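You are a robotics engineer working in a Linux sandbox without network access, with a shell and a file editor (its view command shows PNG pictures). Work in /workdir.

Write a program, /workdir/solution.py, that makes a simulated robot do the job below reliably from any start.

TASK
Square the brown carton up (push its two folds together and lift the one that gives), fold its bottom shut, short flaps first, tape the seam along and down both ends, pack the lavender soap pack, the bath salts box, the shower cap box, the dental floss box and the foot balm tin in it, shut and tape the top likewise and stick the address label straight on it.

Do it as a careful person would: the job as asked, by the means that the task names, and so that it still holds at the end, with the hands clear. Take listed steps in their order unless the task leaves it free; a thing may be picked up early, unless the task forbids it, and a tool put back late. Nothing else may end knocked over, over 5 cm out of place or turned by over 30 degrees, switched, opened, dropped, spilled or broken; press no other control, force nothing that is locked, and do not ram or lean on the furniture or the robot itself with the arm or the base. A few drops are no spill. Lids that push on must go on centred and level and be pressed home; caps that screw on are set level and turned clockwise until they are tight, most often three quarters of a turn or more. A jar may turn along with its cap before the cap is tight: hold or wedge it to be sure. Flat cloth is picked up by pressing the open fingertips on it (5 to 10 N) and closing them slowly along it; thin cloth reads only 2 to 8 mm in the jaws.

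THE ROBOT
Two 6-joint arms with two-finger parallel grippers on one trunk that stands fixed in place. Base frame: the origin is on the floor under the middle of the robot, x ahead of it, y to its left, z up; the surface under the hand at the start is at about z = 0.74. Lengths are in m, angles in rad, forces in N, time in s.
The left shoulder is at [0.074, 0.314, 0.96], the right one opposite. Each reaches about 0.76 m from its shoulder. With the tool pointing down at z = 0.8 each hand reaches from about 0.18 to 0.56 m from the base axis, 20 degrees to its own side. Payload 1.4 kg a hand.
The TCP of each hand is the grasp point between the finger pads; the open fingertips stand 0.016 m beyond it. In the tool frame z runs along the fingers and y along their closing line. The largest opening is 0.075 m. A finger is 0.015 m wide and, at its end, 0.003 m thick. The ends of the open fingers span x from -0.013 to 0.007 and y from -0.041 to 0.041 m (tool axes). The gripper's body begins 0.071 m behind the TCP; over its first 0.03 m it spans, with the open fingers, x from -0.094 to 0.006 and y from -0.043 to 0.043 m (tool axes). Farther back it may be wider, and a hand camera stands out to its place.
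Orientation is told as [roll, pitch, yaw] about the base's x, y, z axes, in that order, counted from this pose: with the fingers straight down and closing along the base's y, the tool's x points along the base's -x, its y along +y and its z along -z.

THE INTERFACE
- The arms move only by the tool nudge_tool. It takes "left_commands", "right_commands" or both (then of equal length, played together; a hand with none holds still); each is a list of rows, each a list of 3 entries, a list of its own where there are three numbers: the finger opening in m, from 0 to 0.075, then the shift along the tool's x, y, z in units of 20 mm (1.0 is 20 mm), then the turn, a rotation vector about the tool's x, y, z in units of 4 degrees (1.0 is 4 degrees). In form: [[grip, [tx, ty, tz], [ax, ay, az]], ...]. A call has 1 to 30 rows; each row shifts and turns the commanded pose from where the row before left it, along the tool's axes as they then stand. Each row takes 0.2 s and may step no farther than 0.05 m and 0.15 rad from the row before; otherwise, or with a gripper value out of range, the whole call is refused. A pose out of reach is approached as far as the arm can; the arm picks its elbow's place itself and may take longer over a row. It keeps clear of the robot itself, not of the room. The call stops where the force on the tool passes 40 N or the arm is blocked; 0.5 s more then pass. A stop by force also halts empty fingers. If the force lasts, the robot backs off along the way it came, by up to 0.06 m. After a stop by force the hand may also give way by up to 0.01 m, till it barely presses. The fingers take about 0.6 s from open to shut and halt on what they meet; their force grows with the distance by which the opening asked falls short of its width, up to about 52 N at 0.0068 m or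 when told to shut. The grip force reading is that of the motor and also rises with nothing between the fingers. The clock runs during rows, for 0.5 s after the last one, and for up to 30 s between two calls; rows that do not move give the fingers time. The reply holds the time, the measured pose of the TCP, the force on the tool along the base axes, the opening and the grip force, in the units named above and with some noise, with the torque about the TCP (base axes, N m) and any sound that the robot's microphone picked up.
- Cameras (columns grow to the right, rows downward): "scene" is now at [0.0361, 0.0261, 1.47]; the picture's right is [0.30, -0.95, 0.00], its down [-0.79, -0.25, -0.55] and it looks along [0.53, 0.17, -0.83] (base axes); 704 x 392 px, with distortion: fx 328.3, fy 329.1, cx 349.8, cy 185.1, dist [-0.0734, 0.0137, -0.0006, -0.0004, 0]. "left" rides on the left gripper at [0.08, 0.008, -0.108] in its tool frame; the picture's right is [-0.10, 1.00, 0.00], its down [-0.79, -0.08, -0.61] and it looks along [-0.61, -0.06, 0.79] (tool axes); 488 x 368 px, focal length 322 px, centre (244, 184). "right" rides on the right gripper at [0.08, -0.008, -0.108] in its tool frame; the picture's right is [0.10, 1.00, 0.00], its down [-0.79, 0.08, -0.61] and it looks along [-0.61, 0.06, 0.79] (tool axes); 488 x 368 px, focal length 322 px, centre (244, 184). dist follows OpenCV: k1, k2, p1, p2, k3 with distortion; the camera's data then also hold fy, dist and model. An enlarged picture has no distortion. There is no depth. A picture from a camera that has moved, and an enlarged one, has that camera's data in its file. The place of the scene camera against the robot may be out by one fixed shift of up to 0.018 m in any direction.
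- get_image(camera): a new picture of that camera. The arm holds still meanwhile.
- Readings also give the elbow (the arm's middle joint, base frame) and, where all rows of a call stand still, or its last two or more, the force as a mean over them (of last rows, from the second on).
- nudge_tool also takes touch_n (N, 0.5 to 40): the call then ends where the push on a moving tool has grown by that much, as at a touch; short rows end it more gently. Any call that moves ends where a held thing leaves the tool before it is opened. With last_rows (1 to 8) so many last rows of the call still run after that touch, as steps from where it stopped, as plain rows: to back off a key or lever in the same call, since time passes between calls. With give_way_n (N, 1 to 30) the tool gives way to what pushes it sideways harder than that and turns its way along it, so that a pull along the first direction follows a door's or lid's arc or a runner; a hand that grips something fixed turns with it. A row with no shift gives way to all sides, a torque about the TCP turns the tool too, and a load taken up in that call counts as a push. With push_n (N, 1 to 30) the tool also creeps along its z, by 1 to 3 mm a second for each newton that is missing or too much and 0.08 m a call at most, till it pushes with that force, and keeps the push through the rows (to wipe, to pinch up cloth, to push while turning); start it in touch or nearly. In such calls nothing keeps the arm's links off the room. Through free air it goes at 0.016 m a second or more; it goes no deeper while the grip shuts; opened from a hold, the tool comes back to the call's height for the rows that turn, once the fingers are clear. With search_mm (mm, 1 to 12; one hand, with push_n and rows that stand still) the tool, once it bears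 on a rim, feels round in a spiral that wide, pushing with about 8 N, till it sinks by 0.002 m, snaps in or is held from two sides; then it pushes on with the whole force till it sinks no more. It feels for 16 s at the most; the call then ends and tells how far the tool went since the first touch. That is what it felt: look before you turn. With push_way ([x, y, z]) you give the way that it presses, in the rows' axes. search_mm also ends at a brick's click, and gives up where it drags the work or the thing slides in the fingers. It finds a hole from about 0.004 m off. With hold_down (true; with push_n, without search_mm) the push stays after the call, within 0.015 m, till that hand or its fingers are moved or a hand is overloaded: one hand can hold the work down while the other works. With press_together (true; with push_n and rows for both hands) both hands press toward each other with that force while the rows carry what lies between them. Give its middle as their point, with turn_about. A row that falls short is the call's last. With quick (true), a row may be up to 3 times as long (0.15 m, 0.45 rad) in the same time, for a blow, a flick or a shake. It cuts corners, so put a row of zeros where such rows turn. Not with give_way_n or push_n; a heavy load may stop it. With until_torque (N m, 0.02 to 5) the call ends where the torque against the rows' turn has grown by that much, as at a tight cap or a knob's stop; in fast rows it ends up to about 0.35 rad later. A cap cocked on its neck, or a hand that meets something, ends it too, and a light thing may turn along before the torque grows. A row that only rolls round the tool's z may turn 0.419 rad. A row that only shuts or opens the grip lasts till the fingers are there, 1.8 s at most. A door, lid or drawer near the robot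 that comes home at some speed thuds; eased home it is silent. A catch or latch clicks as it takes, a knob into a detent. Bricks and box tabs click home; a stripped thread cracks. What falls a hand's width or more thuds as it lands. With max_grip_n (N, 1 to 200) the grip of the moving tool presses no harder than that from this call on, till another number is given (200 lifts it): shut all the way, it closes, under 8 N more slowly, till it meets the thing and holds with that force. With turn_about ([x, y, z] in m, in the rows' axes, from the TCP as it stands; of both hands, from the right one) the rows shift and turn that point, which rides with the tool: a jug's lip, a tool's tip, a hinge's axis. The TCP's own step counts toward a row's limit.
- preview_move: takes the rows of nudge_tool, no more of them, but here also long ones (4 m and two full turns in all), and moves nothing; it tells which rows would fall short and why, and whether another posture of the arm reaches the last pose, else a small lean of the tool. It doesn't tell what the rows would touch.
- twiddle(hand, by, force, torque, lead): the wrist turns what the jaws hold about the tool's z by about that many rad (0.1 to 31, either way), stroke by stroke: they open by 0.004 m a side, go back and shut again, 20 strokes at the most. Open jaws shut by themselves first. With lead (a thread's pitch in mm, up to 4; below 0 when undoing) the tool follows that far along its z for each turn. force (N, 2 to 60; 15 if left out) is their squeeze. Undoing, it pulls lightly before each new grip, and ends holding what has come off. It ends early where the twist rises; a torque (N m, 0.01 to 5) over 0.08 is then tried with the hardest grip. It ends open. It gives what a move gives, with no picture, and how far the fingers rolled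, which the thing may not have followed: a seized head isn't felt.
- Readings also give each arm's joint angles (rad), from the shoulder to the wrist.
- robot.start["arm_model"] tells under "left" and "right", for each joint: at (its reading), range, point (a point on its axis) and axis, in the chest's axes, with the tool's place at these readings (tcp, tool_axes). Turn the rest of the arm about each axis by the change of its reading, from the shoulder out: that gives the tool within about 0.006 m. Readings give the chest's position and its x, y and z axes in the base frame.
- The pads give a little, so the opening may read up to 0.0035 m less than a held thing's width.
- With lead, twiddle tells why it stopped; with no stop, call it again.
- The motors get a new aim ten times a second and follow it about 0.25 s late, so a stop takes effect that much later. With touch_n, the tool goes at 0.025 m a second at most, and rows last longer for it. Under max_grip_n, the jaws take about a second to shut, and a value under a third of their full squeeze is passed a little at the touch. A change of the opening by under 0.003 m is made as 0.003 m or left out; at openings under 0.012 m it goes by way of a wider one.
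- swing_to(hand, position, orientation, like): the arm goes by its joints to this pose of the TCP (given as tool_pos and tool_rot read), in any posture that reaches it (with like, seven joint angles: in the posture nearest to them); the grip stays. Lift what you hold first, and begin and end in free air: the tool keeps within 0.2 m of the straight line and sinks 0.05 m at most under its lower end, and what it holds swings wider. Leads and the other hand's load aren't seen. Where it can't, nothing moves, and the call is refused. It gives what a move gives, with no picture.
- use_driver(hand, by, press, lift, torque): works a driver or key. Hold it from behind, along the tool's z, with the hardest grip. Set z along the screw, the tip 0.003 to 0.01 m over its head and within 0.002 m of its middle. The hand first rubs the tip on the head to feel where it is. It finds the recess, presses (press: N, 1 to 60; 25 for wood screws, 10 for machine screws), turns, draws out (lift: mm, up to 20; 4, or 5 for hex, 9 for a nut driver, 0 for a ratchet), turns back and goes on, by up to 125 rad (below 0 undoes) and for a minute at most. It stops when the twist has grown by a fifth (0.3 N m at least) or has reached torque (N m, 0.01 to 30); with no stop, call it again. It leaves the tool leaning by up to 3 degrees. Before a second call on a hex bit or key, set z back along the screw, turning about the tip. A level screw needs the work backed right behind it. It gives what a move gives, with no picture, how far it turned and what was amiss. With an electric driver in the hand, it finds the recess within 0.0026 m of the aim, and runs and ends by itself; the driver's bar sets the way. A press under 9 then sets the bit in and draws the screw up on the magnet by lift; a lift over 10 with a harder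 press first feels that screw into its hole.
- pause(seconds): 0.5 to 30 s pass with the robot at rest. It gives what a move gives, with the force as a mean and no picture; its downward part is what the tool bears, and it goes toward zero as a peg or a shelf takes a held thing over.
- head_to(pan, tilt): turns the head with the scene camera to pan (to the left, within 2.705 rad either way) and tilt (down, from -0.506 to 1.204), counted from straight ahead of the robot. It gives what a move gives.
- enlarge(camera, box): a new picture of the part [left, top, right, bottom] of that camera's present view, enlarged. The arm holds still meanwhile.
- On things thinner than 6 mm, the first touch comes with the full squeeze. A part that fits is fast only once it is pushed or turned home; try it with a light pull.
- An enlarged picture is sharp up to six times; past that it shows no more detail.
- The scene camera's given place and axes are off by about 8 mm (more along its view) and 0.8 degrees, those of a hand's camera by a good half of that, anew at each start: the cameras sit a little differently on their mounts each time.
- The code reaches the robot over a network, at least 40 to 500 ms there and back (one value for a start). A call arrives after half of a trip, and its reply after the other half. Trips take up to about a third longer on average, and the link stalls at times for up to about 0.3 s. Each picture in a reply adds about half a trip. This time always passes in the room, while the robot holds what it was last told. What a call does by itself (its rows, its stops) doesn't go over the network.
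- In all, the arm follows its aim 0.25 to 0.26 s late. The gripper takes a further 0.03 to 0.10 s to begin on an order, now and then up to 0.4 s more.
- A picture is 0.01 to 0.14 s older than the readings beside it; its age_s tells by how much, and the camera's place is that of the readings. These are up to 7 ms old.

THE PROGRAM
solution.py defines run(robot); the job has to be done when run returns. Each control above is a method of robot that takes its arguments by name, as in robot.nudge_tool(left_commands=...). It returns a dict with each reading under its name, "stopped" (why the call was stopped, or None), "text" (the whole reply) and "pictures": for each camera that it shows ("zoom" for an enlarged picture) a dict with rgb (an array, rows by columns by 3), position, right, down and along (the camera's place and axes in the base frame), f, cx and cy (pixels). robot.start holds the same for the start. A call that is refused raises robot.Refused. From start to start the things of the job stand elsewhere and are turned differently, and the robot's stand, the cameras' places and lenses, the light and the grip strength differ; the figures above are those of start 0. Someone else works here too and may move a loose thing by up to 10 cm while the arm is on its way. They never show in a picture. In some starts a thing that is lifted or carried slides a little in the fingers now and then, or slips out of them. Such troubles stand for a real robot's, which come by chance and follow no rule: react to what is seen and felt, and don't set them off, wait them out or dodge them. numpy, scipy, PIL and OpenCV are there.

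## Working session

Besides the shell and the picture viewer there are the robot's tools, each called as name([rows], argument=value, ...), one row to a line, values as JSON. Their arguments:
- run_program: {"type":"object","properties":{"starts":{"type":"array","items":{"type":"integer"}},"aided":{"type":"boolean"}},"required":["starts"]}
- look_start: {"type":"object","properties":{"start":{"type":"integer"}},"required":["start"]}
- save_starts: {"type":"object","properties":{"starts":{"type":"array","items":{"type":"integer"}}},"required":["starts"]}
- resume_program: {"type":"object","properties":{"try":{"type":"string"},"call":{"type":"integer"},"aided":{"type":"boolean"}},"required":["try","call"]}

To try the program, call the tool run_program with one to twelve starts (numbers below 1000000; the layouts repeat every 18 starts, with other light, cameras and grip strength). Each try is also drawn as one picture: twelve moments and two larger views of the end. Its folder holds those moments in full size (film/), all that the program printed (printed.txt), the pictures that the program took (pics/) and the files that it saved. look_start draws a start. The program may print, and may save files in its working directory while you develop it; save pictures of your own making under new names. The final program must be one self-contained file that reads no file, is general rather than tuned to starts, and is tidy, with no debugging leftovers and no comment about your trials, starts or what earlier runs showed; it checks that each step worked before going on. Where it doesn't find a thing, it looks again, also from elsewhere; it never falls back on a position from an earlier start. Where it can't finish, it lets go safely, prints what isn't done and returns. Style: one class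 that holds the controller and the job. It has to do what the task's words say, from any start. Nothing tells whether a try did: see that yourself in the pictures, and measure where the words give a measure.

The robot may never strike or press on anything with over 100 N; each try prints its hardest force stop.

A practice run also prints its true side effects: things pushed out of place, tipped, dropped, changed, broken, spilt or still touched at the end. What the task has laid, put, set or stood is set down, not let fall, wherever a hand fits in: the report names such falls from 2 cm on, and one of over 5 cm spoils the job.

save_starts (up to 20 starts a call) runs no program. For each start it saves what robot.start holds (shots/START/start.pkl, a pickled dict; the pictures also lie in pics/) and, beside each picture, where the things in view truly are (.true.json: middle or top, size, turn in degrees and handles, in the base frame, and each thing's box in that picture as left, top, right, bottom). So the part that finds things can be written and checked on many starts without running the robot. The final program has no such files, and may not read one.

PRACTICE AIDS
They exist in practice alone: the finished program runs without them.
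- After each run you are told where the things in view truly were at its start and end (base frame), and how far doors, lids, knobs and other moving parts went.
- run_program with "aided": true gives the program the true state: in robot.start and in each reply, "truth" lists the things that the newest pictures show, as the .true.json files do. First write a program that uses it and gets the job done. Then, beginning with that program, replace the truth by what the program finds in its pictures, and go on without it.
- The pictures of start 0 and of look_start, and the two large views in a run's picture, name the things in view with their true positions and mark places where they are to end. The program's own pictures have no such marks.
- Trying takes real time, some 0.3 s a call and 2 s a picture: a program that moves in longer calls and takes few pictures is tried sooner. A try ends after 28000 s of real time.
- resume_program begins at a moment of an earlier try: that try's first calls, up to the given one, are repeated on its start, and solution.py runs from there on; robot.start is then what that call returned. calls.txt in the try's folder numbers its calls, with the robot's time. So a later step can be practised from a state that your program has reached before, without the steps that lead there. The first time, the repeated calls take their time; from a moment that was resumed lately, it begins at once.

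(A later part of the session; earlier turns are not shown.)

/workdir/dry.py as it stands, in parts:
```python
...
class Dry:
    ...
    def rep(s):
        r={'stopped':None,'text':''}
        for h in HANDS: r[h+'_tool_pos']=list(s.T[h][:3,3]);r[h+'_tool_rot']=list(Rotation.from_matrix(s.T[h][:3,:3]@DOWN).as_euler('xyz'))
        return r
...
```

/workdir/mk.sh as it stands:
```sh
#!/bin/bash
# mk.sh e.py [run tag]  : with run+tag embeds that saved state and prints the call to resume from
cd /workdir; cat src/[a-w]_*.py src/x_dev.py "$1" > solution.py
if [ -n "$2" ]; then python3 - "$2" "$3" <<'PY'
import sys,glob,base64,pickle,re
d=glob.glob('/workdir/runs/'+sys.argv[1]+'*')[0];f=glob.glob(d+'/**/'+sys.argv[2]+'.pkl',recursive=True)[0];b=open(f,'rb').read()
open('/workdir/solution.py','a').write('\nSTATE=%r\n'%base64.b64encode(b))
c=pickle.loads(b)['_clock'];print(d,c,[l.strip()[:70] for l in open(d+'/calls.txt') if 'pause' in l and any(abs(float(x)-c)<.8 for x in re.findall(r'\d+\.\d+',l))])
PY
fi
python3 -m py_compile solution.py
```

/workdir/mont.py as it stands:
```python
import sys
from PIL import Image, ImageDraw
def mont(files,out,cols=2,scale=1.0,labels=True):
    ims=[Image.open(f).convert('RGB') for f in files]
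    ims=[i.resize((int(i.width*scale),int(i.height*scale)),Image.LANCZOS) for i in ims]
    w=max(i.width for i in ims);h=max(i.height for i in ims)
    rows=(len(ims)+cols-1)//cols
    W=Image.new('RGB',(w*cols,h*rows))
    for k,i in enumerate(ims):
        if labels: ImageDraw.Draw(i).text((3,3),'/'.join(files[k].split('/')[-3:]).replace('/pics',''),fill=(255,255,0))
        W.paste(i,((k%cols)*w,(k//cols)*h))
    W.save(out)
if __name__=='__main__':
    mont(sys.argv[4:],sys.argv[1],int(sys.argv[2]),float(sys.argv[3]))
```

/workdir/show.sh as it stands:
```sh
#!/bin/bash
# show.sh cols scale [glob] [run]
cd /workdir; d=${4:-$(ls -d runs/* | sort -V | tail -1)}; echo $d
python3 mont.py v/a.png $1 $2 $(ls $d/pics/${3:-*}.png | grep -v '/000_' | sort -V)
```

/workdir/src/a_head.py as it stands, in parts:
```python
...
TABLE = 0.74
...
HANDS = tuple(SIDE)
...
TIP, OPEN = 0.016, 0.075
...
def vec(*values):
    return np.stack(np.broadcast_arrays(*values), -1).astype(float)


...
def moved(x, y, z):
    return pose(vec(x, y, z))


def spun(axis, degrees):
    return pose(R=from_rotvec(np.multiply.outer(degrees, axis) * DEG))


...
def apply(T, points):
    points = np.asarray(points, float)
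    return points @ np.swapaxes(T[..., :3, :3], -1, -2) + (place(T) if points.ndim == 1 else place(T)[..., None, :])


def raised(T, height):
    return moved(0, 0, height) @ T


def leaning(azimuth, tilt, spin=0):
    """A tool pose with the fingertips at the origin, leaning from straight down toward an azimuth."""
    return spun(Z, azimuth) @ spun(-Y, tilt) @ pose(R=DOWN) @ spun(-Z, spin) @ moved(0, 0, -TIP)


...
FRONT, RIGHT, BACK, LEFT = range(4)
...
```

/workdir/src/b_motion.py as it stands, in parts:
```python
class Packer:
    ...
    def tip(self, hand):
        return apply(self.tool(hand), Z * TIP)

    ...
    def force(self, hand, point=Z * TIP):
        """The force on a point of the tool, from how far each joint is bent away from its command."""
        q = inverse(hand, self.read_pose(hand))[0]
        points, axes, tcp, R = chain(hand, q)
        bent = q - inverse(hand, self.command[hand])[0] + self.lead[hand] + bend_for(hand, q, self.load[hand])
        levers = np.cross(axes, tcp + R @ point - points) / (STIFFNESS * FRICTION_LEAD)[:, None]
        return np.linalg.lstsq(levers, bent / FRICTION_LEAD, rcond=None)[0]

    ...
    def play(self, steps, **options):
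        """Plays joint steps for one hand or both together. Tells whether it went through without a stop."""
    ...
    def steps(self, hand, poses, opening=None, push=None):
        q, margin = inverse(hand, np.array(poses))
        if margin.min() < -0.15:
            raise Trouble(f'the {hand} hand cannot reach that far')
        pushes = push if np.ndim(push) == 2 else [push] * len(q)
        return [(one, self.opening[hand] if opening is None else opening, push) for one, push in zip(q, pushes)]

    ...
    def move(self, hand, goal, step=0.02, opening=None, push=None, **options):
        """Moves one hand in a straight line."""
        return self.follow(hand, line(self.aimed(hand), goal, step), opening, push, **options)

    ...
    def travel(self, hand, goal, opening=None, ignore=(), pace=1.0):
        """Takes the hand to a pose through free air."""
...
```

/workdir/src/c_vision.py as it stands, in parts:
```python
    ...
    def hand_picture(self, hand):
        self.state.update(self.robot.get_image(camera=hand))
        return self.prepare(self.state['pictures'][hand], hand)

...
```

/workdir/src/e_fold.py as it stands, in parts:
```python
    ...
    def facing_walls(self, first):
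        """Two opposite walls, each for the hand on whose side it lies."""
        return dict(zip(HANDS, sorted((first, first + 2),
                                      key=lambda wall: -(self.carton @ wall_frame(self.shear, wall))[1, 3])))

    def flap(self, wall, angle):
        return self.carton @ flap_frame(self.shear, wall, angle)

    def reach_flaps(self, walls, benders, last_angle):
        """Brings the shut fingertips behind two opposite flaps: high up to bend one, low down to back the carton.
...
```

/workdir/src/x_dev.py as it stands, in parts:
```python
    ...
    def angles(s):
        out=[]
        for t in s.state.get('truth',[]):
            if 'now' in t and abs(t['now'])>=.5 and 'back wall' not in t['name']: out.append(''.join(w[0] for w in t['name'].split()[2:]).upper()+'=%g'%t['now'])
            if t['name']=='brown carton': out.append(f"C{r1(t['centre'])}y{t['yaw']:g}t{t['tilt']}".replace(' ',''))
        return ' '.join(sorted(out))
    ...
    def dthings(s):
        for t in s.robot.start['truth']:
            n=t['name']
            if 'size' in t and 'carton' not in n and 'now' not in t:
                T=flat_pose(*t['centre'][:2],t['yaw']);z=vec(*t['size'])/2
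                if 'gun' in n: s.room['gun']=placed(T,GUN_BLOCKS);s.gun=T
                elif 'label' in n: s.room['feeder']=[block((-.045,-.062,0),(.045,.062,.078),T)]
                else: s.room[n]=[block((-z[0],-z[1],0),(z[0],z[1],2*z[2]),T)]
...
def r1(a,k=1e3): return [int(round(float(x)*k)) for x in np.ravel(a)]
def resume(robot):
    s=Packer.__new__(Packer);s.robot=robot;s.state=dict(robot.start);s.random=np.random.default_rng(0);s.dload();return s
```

```bash
cd /workdir && head -32 runs/060_start7/printed.txt | cut -c1-190; ./show.sh 5 0.55
```

```text
!there [  0.446  -0.073 -18.197  87.085  69.168   0.05   87.464  44.798  42.287  -0.061  27.417  -0.031   0.049 -85.12   42.697 156.512] [10]
!pinch [-10] [1, 30, 55, 114]
roll l[-446,257,191]F[0,1,0]w75.0 r[66,32,77]F[0,15,-1]w70.9 BBF=-55.6 C[429,36,746]y-95t2 RW=2 
!survey [418, -37, 746] [-95, 2] [0, 0, -25, 0, 0, 0, 0, 0] [99] front [424, 38, 742]
up l[-439,257,212]F[0,1,0]w75.0 r[63,59,84]F[0,-1,0]w75.0 BBF=-26.7 C[430,36,742]y-95t0 RW=2 
!plan [-70, 75, 381, -79] [1, 1] [5, 35, 25, -145, 57, 57, -64, -23, 16] [24]
shut l[-439,257,212]F[0,1,0]w75.0 r[145,45,72]F[0,3,1]w2.7 BBF=-48.9 C[433,37,751]y-94t4 RTF=0.5 RW=2 
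!survey [385, -82, 857] [-145, 2] [0, 0, -54, 0, 0, 0, 0, 0] [84, 89] front [444, -36, 859]
tilt l[24,-24,154]F[0,0,-1]w45.0 r[145,38,78]F[1,1,-1]w2.7 BBF=-50.1 BTF=-2.9 C[449,-37,856]y-145t61 RTF=1.3 RW=3 
!grip right [-70, 2, 33] [-1, 2]
both l[-2,-6,99]F[-1,0,-1]w2.6 r[145,38,78]F[1,1,-1]w2.7 BBF=-50.2 C[449,-37,856]y-145t61 LW=3.2 RTF=1.3 RW=3.2 
139 l[136,-68,93]F[-3,-4,-1]w2.7 r[15,59,98]F[4,4,2]w2.7 BBF=-27.8 BTF=-1.3 C[451,10,873]y131t81 FBF=-5.9 LW=135 RW=135 
95 l[74,-94,102]F[1,-1,1]w2.6 r[58,85,101]F[-1,1,4]w2.6 BBF=-20.5 BTF=-1.3 C[474,1,865]y162t87 FBF=-11.9 RTF=0.9 RW=94.3 
!survey [443, -72, 866] [158, 92] [0, 0, -20, 0, 0, 0, 0, 0] [93] front [469, 0, 866]
stands l[99,-99,134]F[0,0,-1]w39.6 r[60,108,134]F[0,0,0]w39.6 BBF=-21.4 BTF=-1.3 C[474,0,866]y158t90 FBF=-1 RTF=0.9 RW=92.9 
!fold [-25, -9, 45, 27, 55, 5, 39, 30] [4]
[32, 32] [3, 3] [55, 74] [6, 3] [80, 88] [6, 6] [125, 117] [5, 6] [126, 150] [6, 3] [128, 150] [6, 3] [129, 150] [6, 3] [129, 150] [6, 3] [129, 150] [6, 3] [130, 150] [6, 3] held l[78,9,21]F
!survey [449, -75, 866] [159, 93] [0, 93, -20, 93, 0, 0, 0, 0] [3] front [473, -2, 866]
let go l[91,-5,99]F[-1,0,-1]w0.0 r[-50,25,100]F[0,0,0]w0.0 BBF=-27.8 C[475,-23,867]y-167t89 FBF=-1.7 LBF=4.3 LW=39 RBF=1.4 RW=39 
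!crease {'l': ([85], [1, 68, 76], 133), 'r': ([85], [1, 67, 76], 133)}
grip l[364,-391,134]F[0,0,0]w0.0 r[87,-77,97]F[-1,0,0]w0.0 BBF=-27.8 C[470,-15,866]y-164t90 FBF=-1.4 LBF=4.4 LW=46.3 RBF=1.4 RW=46.3 
bent l[364,-391,134]F[0,0,1]w0.0 r[94,-10,3]F[0,0,0]w0.0 BBF=-27.8 BTF=0.6 C[471,-15,866]y-164t90 FBF=-1.4 RBF=1.4 RW=46.2 
!survey [476, -69, 866] [165, 93] [43, 93, -17, 93, 0, 0, 0, 0] [9] front [492, 6, 866]
let go l[344,-416,135]F[0,0,1]w0.0 r[150,-34,97]F[-1,0,-1]w22.0 BBF=-27.8 C[471,-15,866]y-164t90 FBF=-1.4 LBF=4.4 RBF=1.4 RW=46.2 
!crease {'l': ([-83], [-1, 63, 49], 106), 'r': ([-85], [0, 62, 49], 106)}
grip l[343,-416,135]F[0,0,1]w0.0 r[81,91,95]F[0,0,0]w0.0 BBF=-27.8 BTF=0.6 C[471,-35,866]y-141t90 FBF=-1.4 LBF=4.4 RBF=1.4 RW=48.5 
bent l[343,-417,135]F[0,0,1]w0.0 r[94,38,45]F[0,0,-1]w0.0 BBF=-27.8 C[471,-35,866]y-141t90 FBF=-1.4 LBF=4.4 RBF=1.4 RW=48.5 
!survey [505, -67, 866] [171, 94] [39, 93, 20, 93, 0, 0, 0, 0] [20] front [513, 9, 866]
let go l[331,-440,136]F[0,0,2]w0.0 r[154,42,113]F[1,0,0]w22.0 BBF=-27.8 C[460,-42,866]y-135t90 FBF=-0.9 LBF=4.4 LW=48.6 RBF=1.4 RW=48.6 
!fold [-55, -59, 50, 45, 35, 87, 27, 37] [27]
[90, 67] [4, 4] [90, 90] [4, 4] held l[17,-26,24]F[0,0,1]w0.0 r[10,26,26]F[1,0,1]w0.0 BBF=-27.8 C[474,-72,866]y-144t90 FTF=-0.7 LBF=3.9 LTF=-0.7 LW=53.5 RW=53.5 
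!survey [525, -84, 866] [-180, 92] [49, 93, 52, 93, 0, 0, 0, 0] [35] front [521, -7, 866]
runs/060_start7
```

View /workdir/v/a.png

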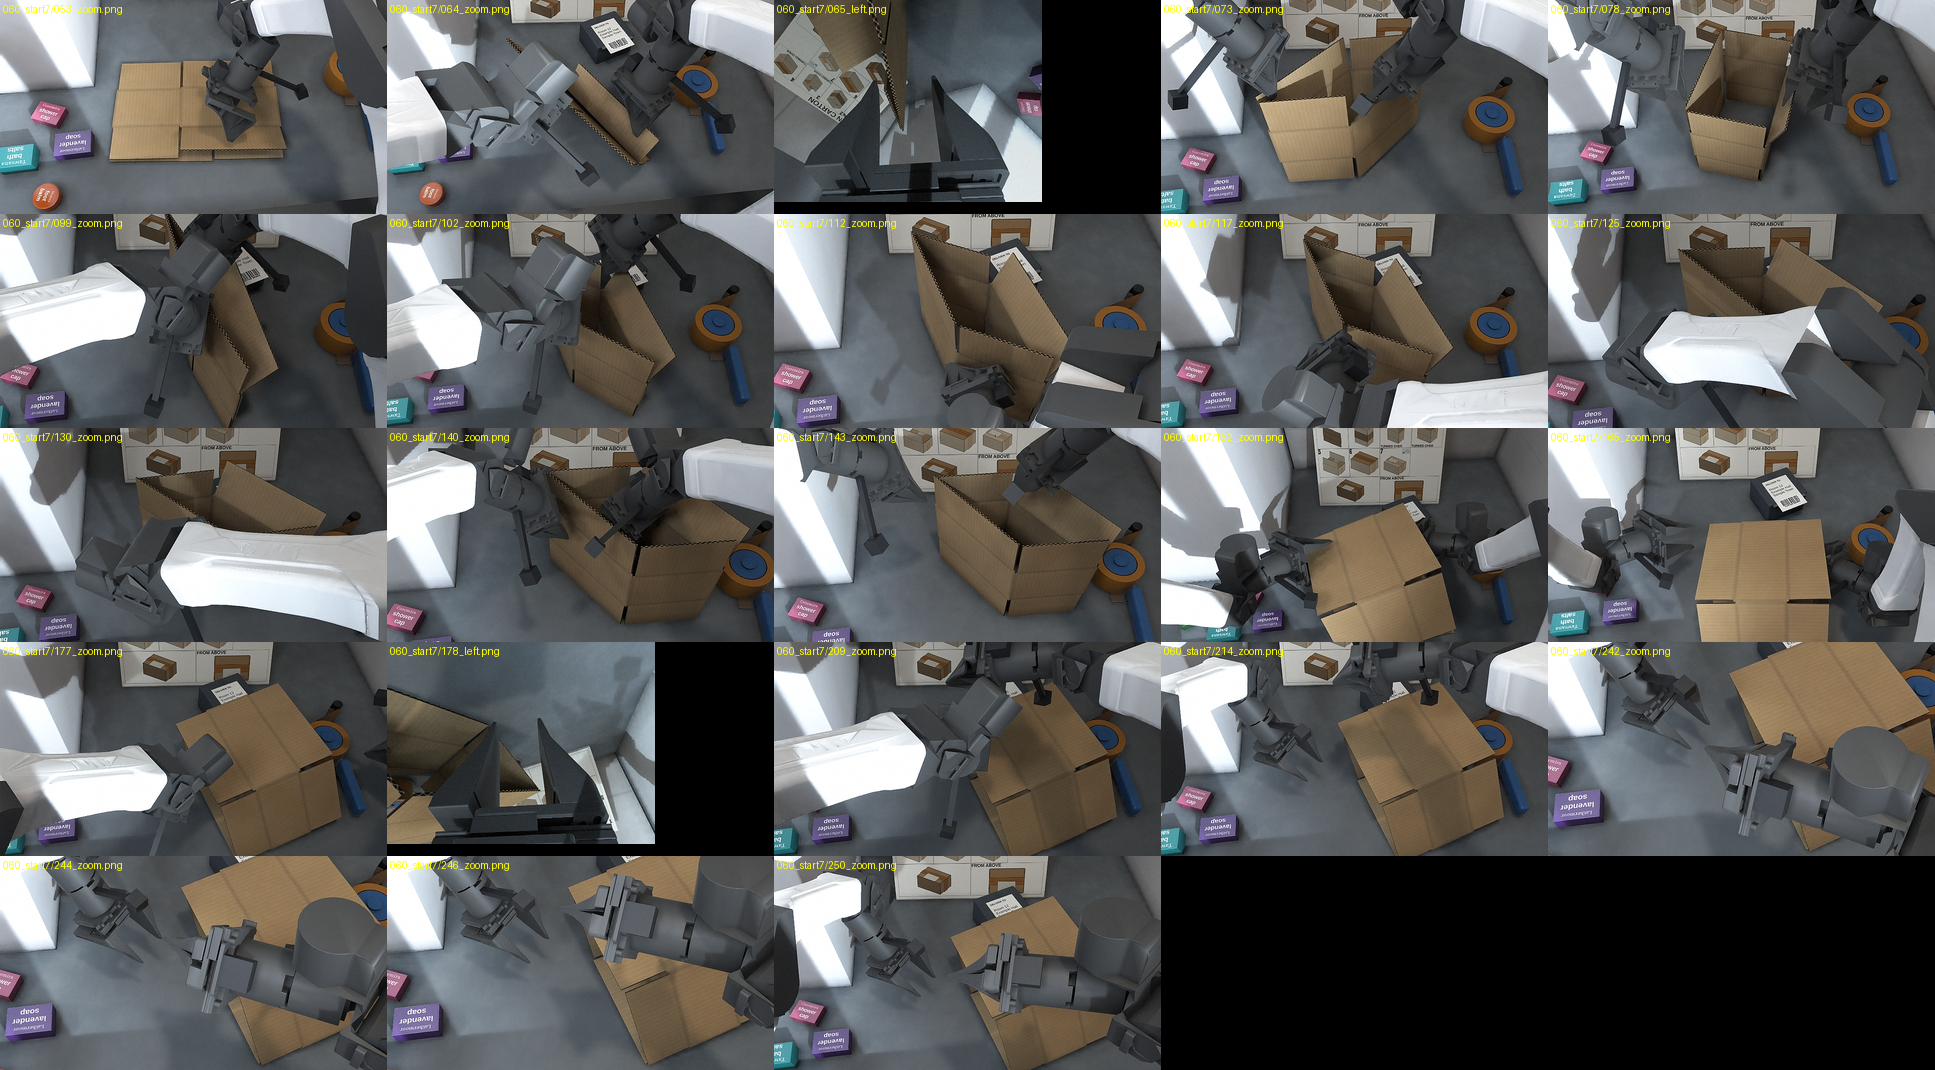

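```bash
cd /workdir
cat > e.py <<'E'
def run(robot):
    s=resume(robot);s.edge=.18;s.dthings()
    z=TABLE+.007
    P=moved(.42,.10,z)@leaning(-25,10)
    s.travel('left',raised(P,.03),.05);s.move('left',P,.008);s.move('left',P,push=-24*Z)
    for tag,L,op in(('closed0',leaning(30,0),0),('closed40',leaning(30,40),0),('open0',leaning(30,0),.05),('closedside',spun(X,30)@leaning(0,0),0),('pad',spun(X,30)@leaning(0,0)@moved(0,.02,0),.04),('edge60',leaning(30,60),.05)):
        A=moved(.385,-.16,z+.002)@L
        s.travel('right',raised(A,.025),op);s.move('right',A,.008);s.move('right',A,push=-10*Z)
        out=[]
        for d in(.03,.06,0):
            B=moved(d,0,0)@A
            s.move('right',B,.006,push=-10*Z)
            out+=[r1(s.tip('right')-apply(B,Z*TIP))[:2],r1(s.force('right'),1)]
        s.move('right',A);s.move('right',raised(A,.03))
        print(tag,*out,s.angles())
E
./mk.sh e.py 029 cal && python3 dry.py 7
```

```text
/workdir/runs/029_start7 61.1 ['32 61.1 s pause']
dry ok 51 calls
```

resume_program(try="029_start7", call=32, aided=true)

```text
start 7: the program ran to its end; ended at 141 s after 51 calls; force stops 6, the hardest at 49 N; side effects: none; picture: runs/061_start7/film.png
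truly, at the start (base frame, m): brown carton middle [0.426, 0.039, 0.742], turned -92.0 degrees; lavender soap pack middle [0.353, 0.226, 0.754], turned 92.0 degrees; brown carton inside top [0.381, 0.041, 0.818], turned -92.0 degrees; bath salts box middle [0.33, 0.336, 0.759], turned 92.0 degrees; shower cap box middle [0.433, 0.288, 0.751], turned -112.0 degrees; dental floss box middle [0.385, 0.445, 0.75], turned 28.0 degrees; foot balm tin middle [0.248, 0.269, 0.752], turned 164.0 degrees; address label middle [0.635, -0.202, 0.815], turned -69.0 degrees; blue tape gun middle [0.433, -0.408, 0.769], turned -7.0 degrees; brown carton left bottom flap middle [0.342, 0.078, 0.748], turned to 0.0 degrees (shut 90.0, open 0.0); brown carton right bottom flap middle [0.333, -0.142, 0.744], turned to -0.0 degrees (shut 90.0, open 0.0); brown carton left wall middle [0.427, 0.074, 0.748], turned to 2.0 degrees (shut 90.0, open 0.0); brown carton front bottom flap middle [0.337, 0.043, 0.742], turned to 0.0 degrees (shut 90.0, open 0.0); brown carton right wall middle [0.418, -0.146, 0.744], turned to 2.0 degrees (shut 90.0, open 0.0); brown carton back bottom flap middle [0.331, -0.107, 0.751], turned to 0.0 degrees (shut 90.0, open 0.0); brown carton back wall middle [0.419, -0.111, 0.751], turned to 178.0 degrees (shut 90.0, open 0.0)
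truly, at the end (base frame, m): brown carton middle [0.413, 0.046, 0.742], turned -81.0 degrees; lavender soap pack middle [0.353, 0.226, 0.754], turned 92.0 degrees; brown carton inside top [0.368, 0.039, 0.818], turned -81.0 degrees; bath salts box middle [0.33, 0.336, 0.759], turned 92.0 degrees; shower cap box middle [0.433, 0.288, 0.751], turned -112.0 degrees; dental floss box middle [0.385, 0.445, 0.75], turned 28.0 degrees; foot balm tin middle [0.248, 0.269, 0.752], turned 164.0 degrees; address label middle [0.635, -0.202, 0.815], turned -69.0 degrees; brown carton left wall middle [0.407, 0.08, 0.748], turned to 2.0 degrees (shut 90.0, open 0.0); brown carton right bottom flap middle [0.357, -0.15, 0.744], turned to 0.0 degrees (shut 90.0, open 0.0); brown carton back bottom flap middle [0.347, -0.116, 0.751], turned to 0.4 degrees (shut 90.0, open 0.0); brown carton right wall middle [0.441, -0.138, 0.744], turned to 2.0 degrees (shut 90.0, open 0.0); brown carton left top flap middle [0.491, 0.093, 0.748], turned to 0.0 degrees (shut 90.0, open 0.0); brown carton left bottom flap middle [0.323, 0.067, 0.748], turned to 0.0 degrees (shut 90.0, open 0.0); brown carton back wall middle [0.435, -0.103, 0.751], turned to 178.0 degrees (shut 90.0, open 0.0); brown carton front top flap middle [0.5, 0.059, 0.742], turned to 0.1 degrees (shut 90.0, open 0.0)
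truly, parts that move: brown carton left bottom flap turns from 90 (shut) to 0 (open) degrees: 0 at the start, 0 to 0 on the way, 0 at the end; brown carton right bottom flap turns from 90 (shut) to 0 (open) degrees: -0 at the start, -0.1 to -0 on the way, 0 at the end; brown carton left wall turns from 90 (shut) to 0 (open) degrees: 2 at the start, 2 to 2 on the way, 2 at the end; brown carton front bottom flap turns from 90 (shut) to 0 (open) degrees: 0 at the start, 0 to 0.1 on the way, 0.1 at the end; brown carton right wall turns from 90 (shut) to 0 (open) degrees: 2 at the start, 2 to 2 on the way, 2 at the end; brown carton back bottom flap turns from 90 (shut) to 0 (open) degrees: 0 at the start, 0 to 0.5 on the way, 0.4 at the end; brown carton back wall turns from 90 (shut) to 0 (open) degrees: 178 at the start, 178 to 178 on the way, 178 at the end; brown carton left top flap turns from 90 (shut) to 0 (open) degrees: 0 at the start, 0 to 0 on the way, 0 at the end
closed0 [-29, 1] [-3, 1, 11] [-58, 0] [-5, 1, 10] [1, 2] [0, 0, 11] C[426,39,742]y-92t0 LW=2 RW=2
closed40 [-20, -1] [-11, -5, 27] [-36, 2] [-14, -6, 31] [11, 1] [3, 1, 7] C[412,46,742]y-82t0 LW=2 RW=2
open0 [-29, 0] [-3, 1, 11] [-57, 0] [-5, 1, 11] [1, 2] [0, 0, 11] BBF=0.5 C[413,46,742]y-82t0 LW=2 RW=2
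closedside [-30, -2] [-3, -1, 12] [-58, -2] [-6, 0, 11] [0, -2] [0, -1, 11] BBF=0.5 C[413,46,742]y-82t0 LW=2 RW=2
pad [-28, -1] [-3, 0, 10] [-56, -1] [-6, 0, 11] [0, 0] [0, -1, 11] BBF=0.5 C[413,46,742]y-81t0 LW=2 RW=2
edge60 [-24, 0] [0, 0, 0] [-49, -2] [0, 0, 0] [6, -2] [0, 0, 0] C[413,46,742]y-81t0 LW=2 RW=2
```

```bash
cd /workdir
cat > e.py <<'E'
def run(robot):
    s=resume(robot)
    s.search=lambda *a:(vec(-25,-9,45,27,55,5,39,30),0)
    walls=s.facing_walls(RIGHT);tools=s.reach_flaps(walls,HANDS,150)
    s.rep('at',.17)
    for a,b in((0,8),(8,16),(16,24),(24,32)):
        A=np.linspace(a,b,4)[1:]
        s.play({h:s.steps(h,tools[h](A),push=s.flap(walls[h],A)[:,:3,1]*3.7*np.clip(A/25,0,1)[:,None]) for h in HANDS})
        s.rep(b,.17)
    s.hand_picture('left');s.hand_picture('right')
E
./mk.sh e.py 060 stand && python3 dry.py 7
```

```text
/workdir/runs/060_start7 128.0 ['60 128.0 s pause']
dry ok 8 calls
!fold [-25, -9, 45, 27, 55, 5, 39, 30] [0]
```

resume_program(try="060_start7", call=60, aided=true)

```text
start 7: the program ran to its end; ended at 142 s after 15 calls; force stops 0; side effects: pc carton left bottom is still touched; pc carton front bottom is still touched; picture: runs/062_start7/film.png
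truly, at the start (base frame, m): brown carton middle [0.426, 0.039, 0.742], turned -92.0 degrees; lavender soap pack middle [0.353, 0.226, 0.754], turned 92.0 degrees; brown carton inside top [0.381, 0.041, 0.818], turned -92.0 degrees; bath salts box middle [0.33, 0.336, 0.759], turned 92.0 degrees; shower cap box middle [0.433, 0.288, 0.751], turned -112.0 degrees; dental floss box middle [0.385, 0.445, 0.75], turned 28.0 degrees; foot balm tin middle [0.248, 0.269, 0.752], turned 164.0 degrees; address label middle [0.635, -0.202, 0.815], turned -69.0 degrees; blue tape gun middle [0.433, -0.408, 0.769], turned -7.0 degrees; brown carton left bottom flap middle [0.342, 0.078, 0.748], turned to 0.0 degrees (shut 90.0, open 0.0); brown carton right bottom flap middle [0.333, -0.142, 0.744], turned to -0.0 degrees (shut 90.0, open 0.0); brown carton left wall middle [0.427, 0.074, 0.748], turned to 2.0 degrees (shut 90.0, open 0.0); brown carton front bottom flap middle [0.337, 0.043, 0.742], turned to 0.0 degrees (shut 90.0, open 0.0); brown carton right wall middle [0.418, -0.146, 0.744], turned to 2.0 degrees (shut 90.0, open 0.0); brown carton back bottom flap middle [0.331, -0.107, 0.751], turned to 0.0 degrees (shut 90.0, open 0.0); brown carton back wall middle [0.419, -0.111, 0.751], turned to 178.0 degrees (shut 90.0, open 0.0)
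truly, at the end (base frame, m): brown carton middle [0.475, -0.043, 0.867], turned 174.0 degrees; lavender soap pack middle [0.353, 0.226, 0.754], turned 92.0 degrees; brown carton inside top [0.467, -0.119, 0.911], turned 174.0 degrees; bath salts box middle [0.33, 0.336, 0.759], turned 92.0 degrees; shower cap box middle [0.433, 0.288, 0.751], turned -112.0 degrees; dental floss box middle [0.385, 0.445, 0.75], turned 28.0 degrees; foot balm tin middle [0.248, 0.269, 0.752], turned 164.0 degrees; address label middle [0.635, -0.202, 0.815], turned -69.0 degrees; brown carton left bottom flap middle [0.533, -0.112, 0.949], turned to 20.9 degrees (shut 90.0, open 0.0); brown carton right bottom flap middle [0.324, -0.095, 0.952], turned to 1.4 degrees (shut 90.0, open 0.0); brown carton front bottom flap middle [0.475, -0.037, 0.955], turned to -7.9 degrees (shut 90.0, open 0.0); brown carton left wall middle [0.545, -0.12, 0.866], turned to 62.9 degrees (shut 90.0, open 0.0); brown carton right wall middle [0.323, -0.095, 0.867], turned to 62.9 degrees (shut 90.0, open 0.0); brown carton back bottom flap middle [0.391, -0.186, 0.953], turned to -21.4 degrees (shut 90.0, open 0.0); brown carton back wall middle [0.393, -0.172, 0.867], turned to 117.1 degrees (shut 90.0, open 0.0); brown carton left top flap middle [0.545, -0.12, 0.782], turned to -0.8 degrees (shut 90.0, open 0.0)
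truly, parts that move: brown carton left bottom flap turns from 90 (shut) to 0 (open) degrees: 0 at the start, 0 to 21 on the way, 20.9 at the end; brown carton right bottom flap turns from 90 (shut) to 0 (open) degrees: -0 at the start, -0 to 13.9 on the way, 1.4 at the end; brown carton left wall turns from 90 (shut) to 0 (open) degrees: 2 at the start, 2 to 135 on the way, 62.9 at the end; brown carton front bottom flap turns from 90 (shut) to 0 (open) degrees: 0 at the start, -11.9 to 0.2 on the way, -7.9 at the end; brown carton right wall turns from 90 (shut) to 0 (open) degrees: 2 at the start, 2 to 135 on the way, 62.9 at the end; brown carton back bottom flap turns from 90 (shut) to 0 (open) degrees: 0 at the start, -55.6 to 0.3 on the way, -21.4 at the end; brown carton back wall turns from 90 (shut) to 0 (open) degrees: 178 at the start, 45 to 178 on the way, 117.1 at the end; brown carton back top flap turns from 90 (shut) to 0 (open) degrees: 0 at the start, -2.9 to 0 on the way, -1.3 at the end
!fold [-25, -9, 45, 27, 55, 5, 39, 30] [0]
at l[119,-2,97]F[-1,0,-1]w0.0 r[-124,-2,97]F[0,0,0]w0.0 BBF=-21.4 C[473,-1,866]y157t90 FBF=-1 LBF=2.4 LTF=-0.8 LW=90.2 RBF=0.7 RW=90.2 
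8 l[109,-2,96]F[0,0,-1]w0.0 r[-115,-3,98]F[-2,-1,0]w0.0 BBF=-21.4 C[478,-4,866]y157t90 FBF=-1 LBF=9.3 LW=87.6 RBF=7.4 RTF=0.9 RW=87.6 
16 l[103,-2,95]F[2,0,0]w0.0 r[-108,-2,96]F[-3,0,0]w0.0 BBF=-21.4 C[486,-10,866]y157t90 FBF=-1 LBF=16.1 LW=83.9 RBF=9.7 RTF=0.9 RW=83.9 
24 l[97,-7,88]F[3,0,0]w0.0 r[-103,0,94]F[-4,0,1]w0.0 BBF=-21.4 C[489,-15,866]y157t90 FBF=-1 LBF=20.4 LW=81.4 RBF=13.9 RTF=0.9 RW=81.4 
32 l[90,-9,84]F[2,-1,0]w0.0 r[-94,-2,94]F[-4,0,1]w0.0 BBF=-21.4 C[475,-43,867]y174t90 FBF=-7.9 LBF=21 LTF=-0.8 LW=62.9 RBF=1.4 RW=62.9
```

```bash
cd /workdir && ./show.sh 3 0.85
```

```text
runs/062_start7
```

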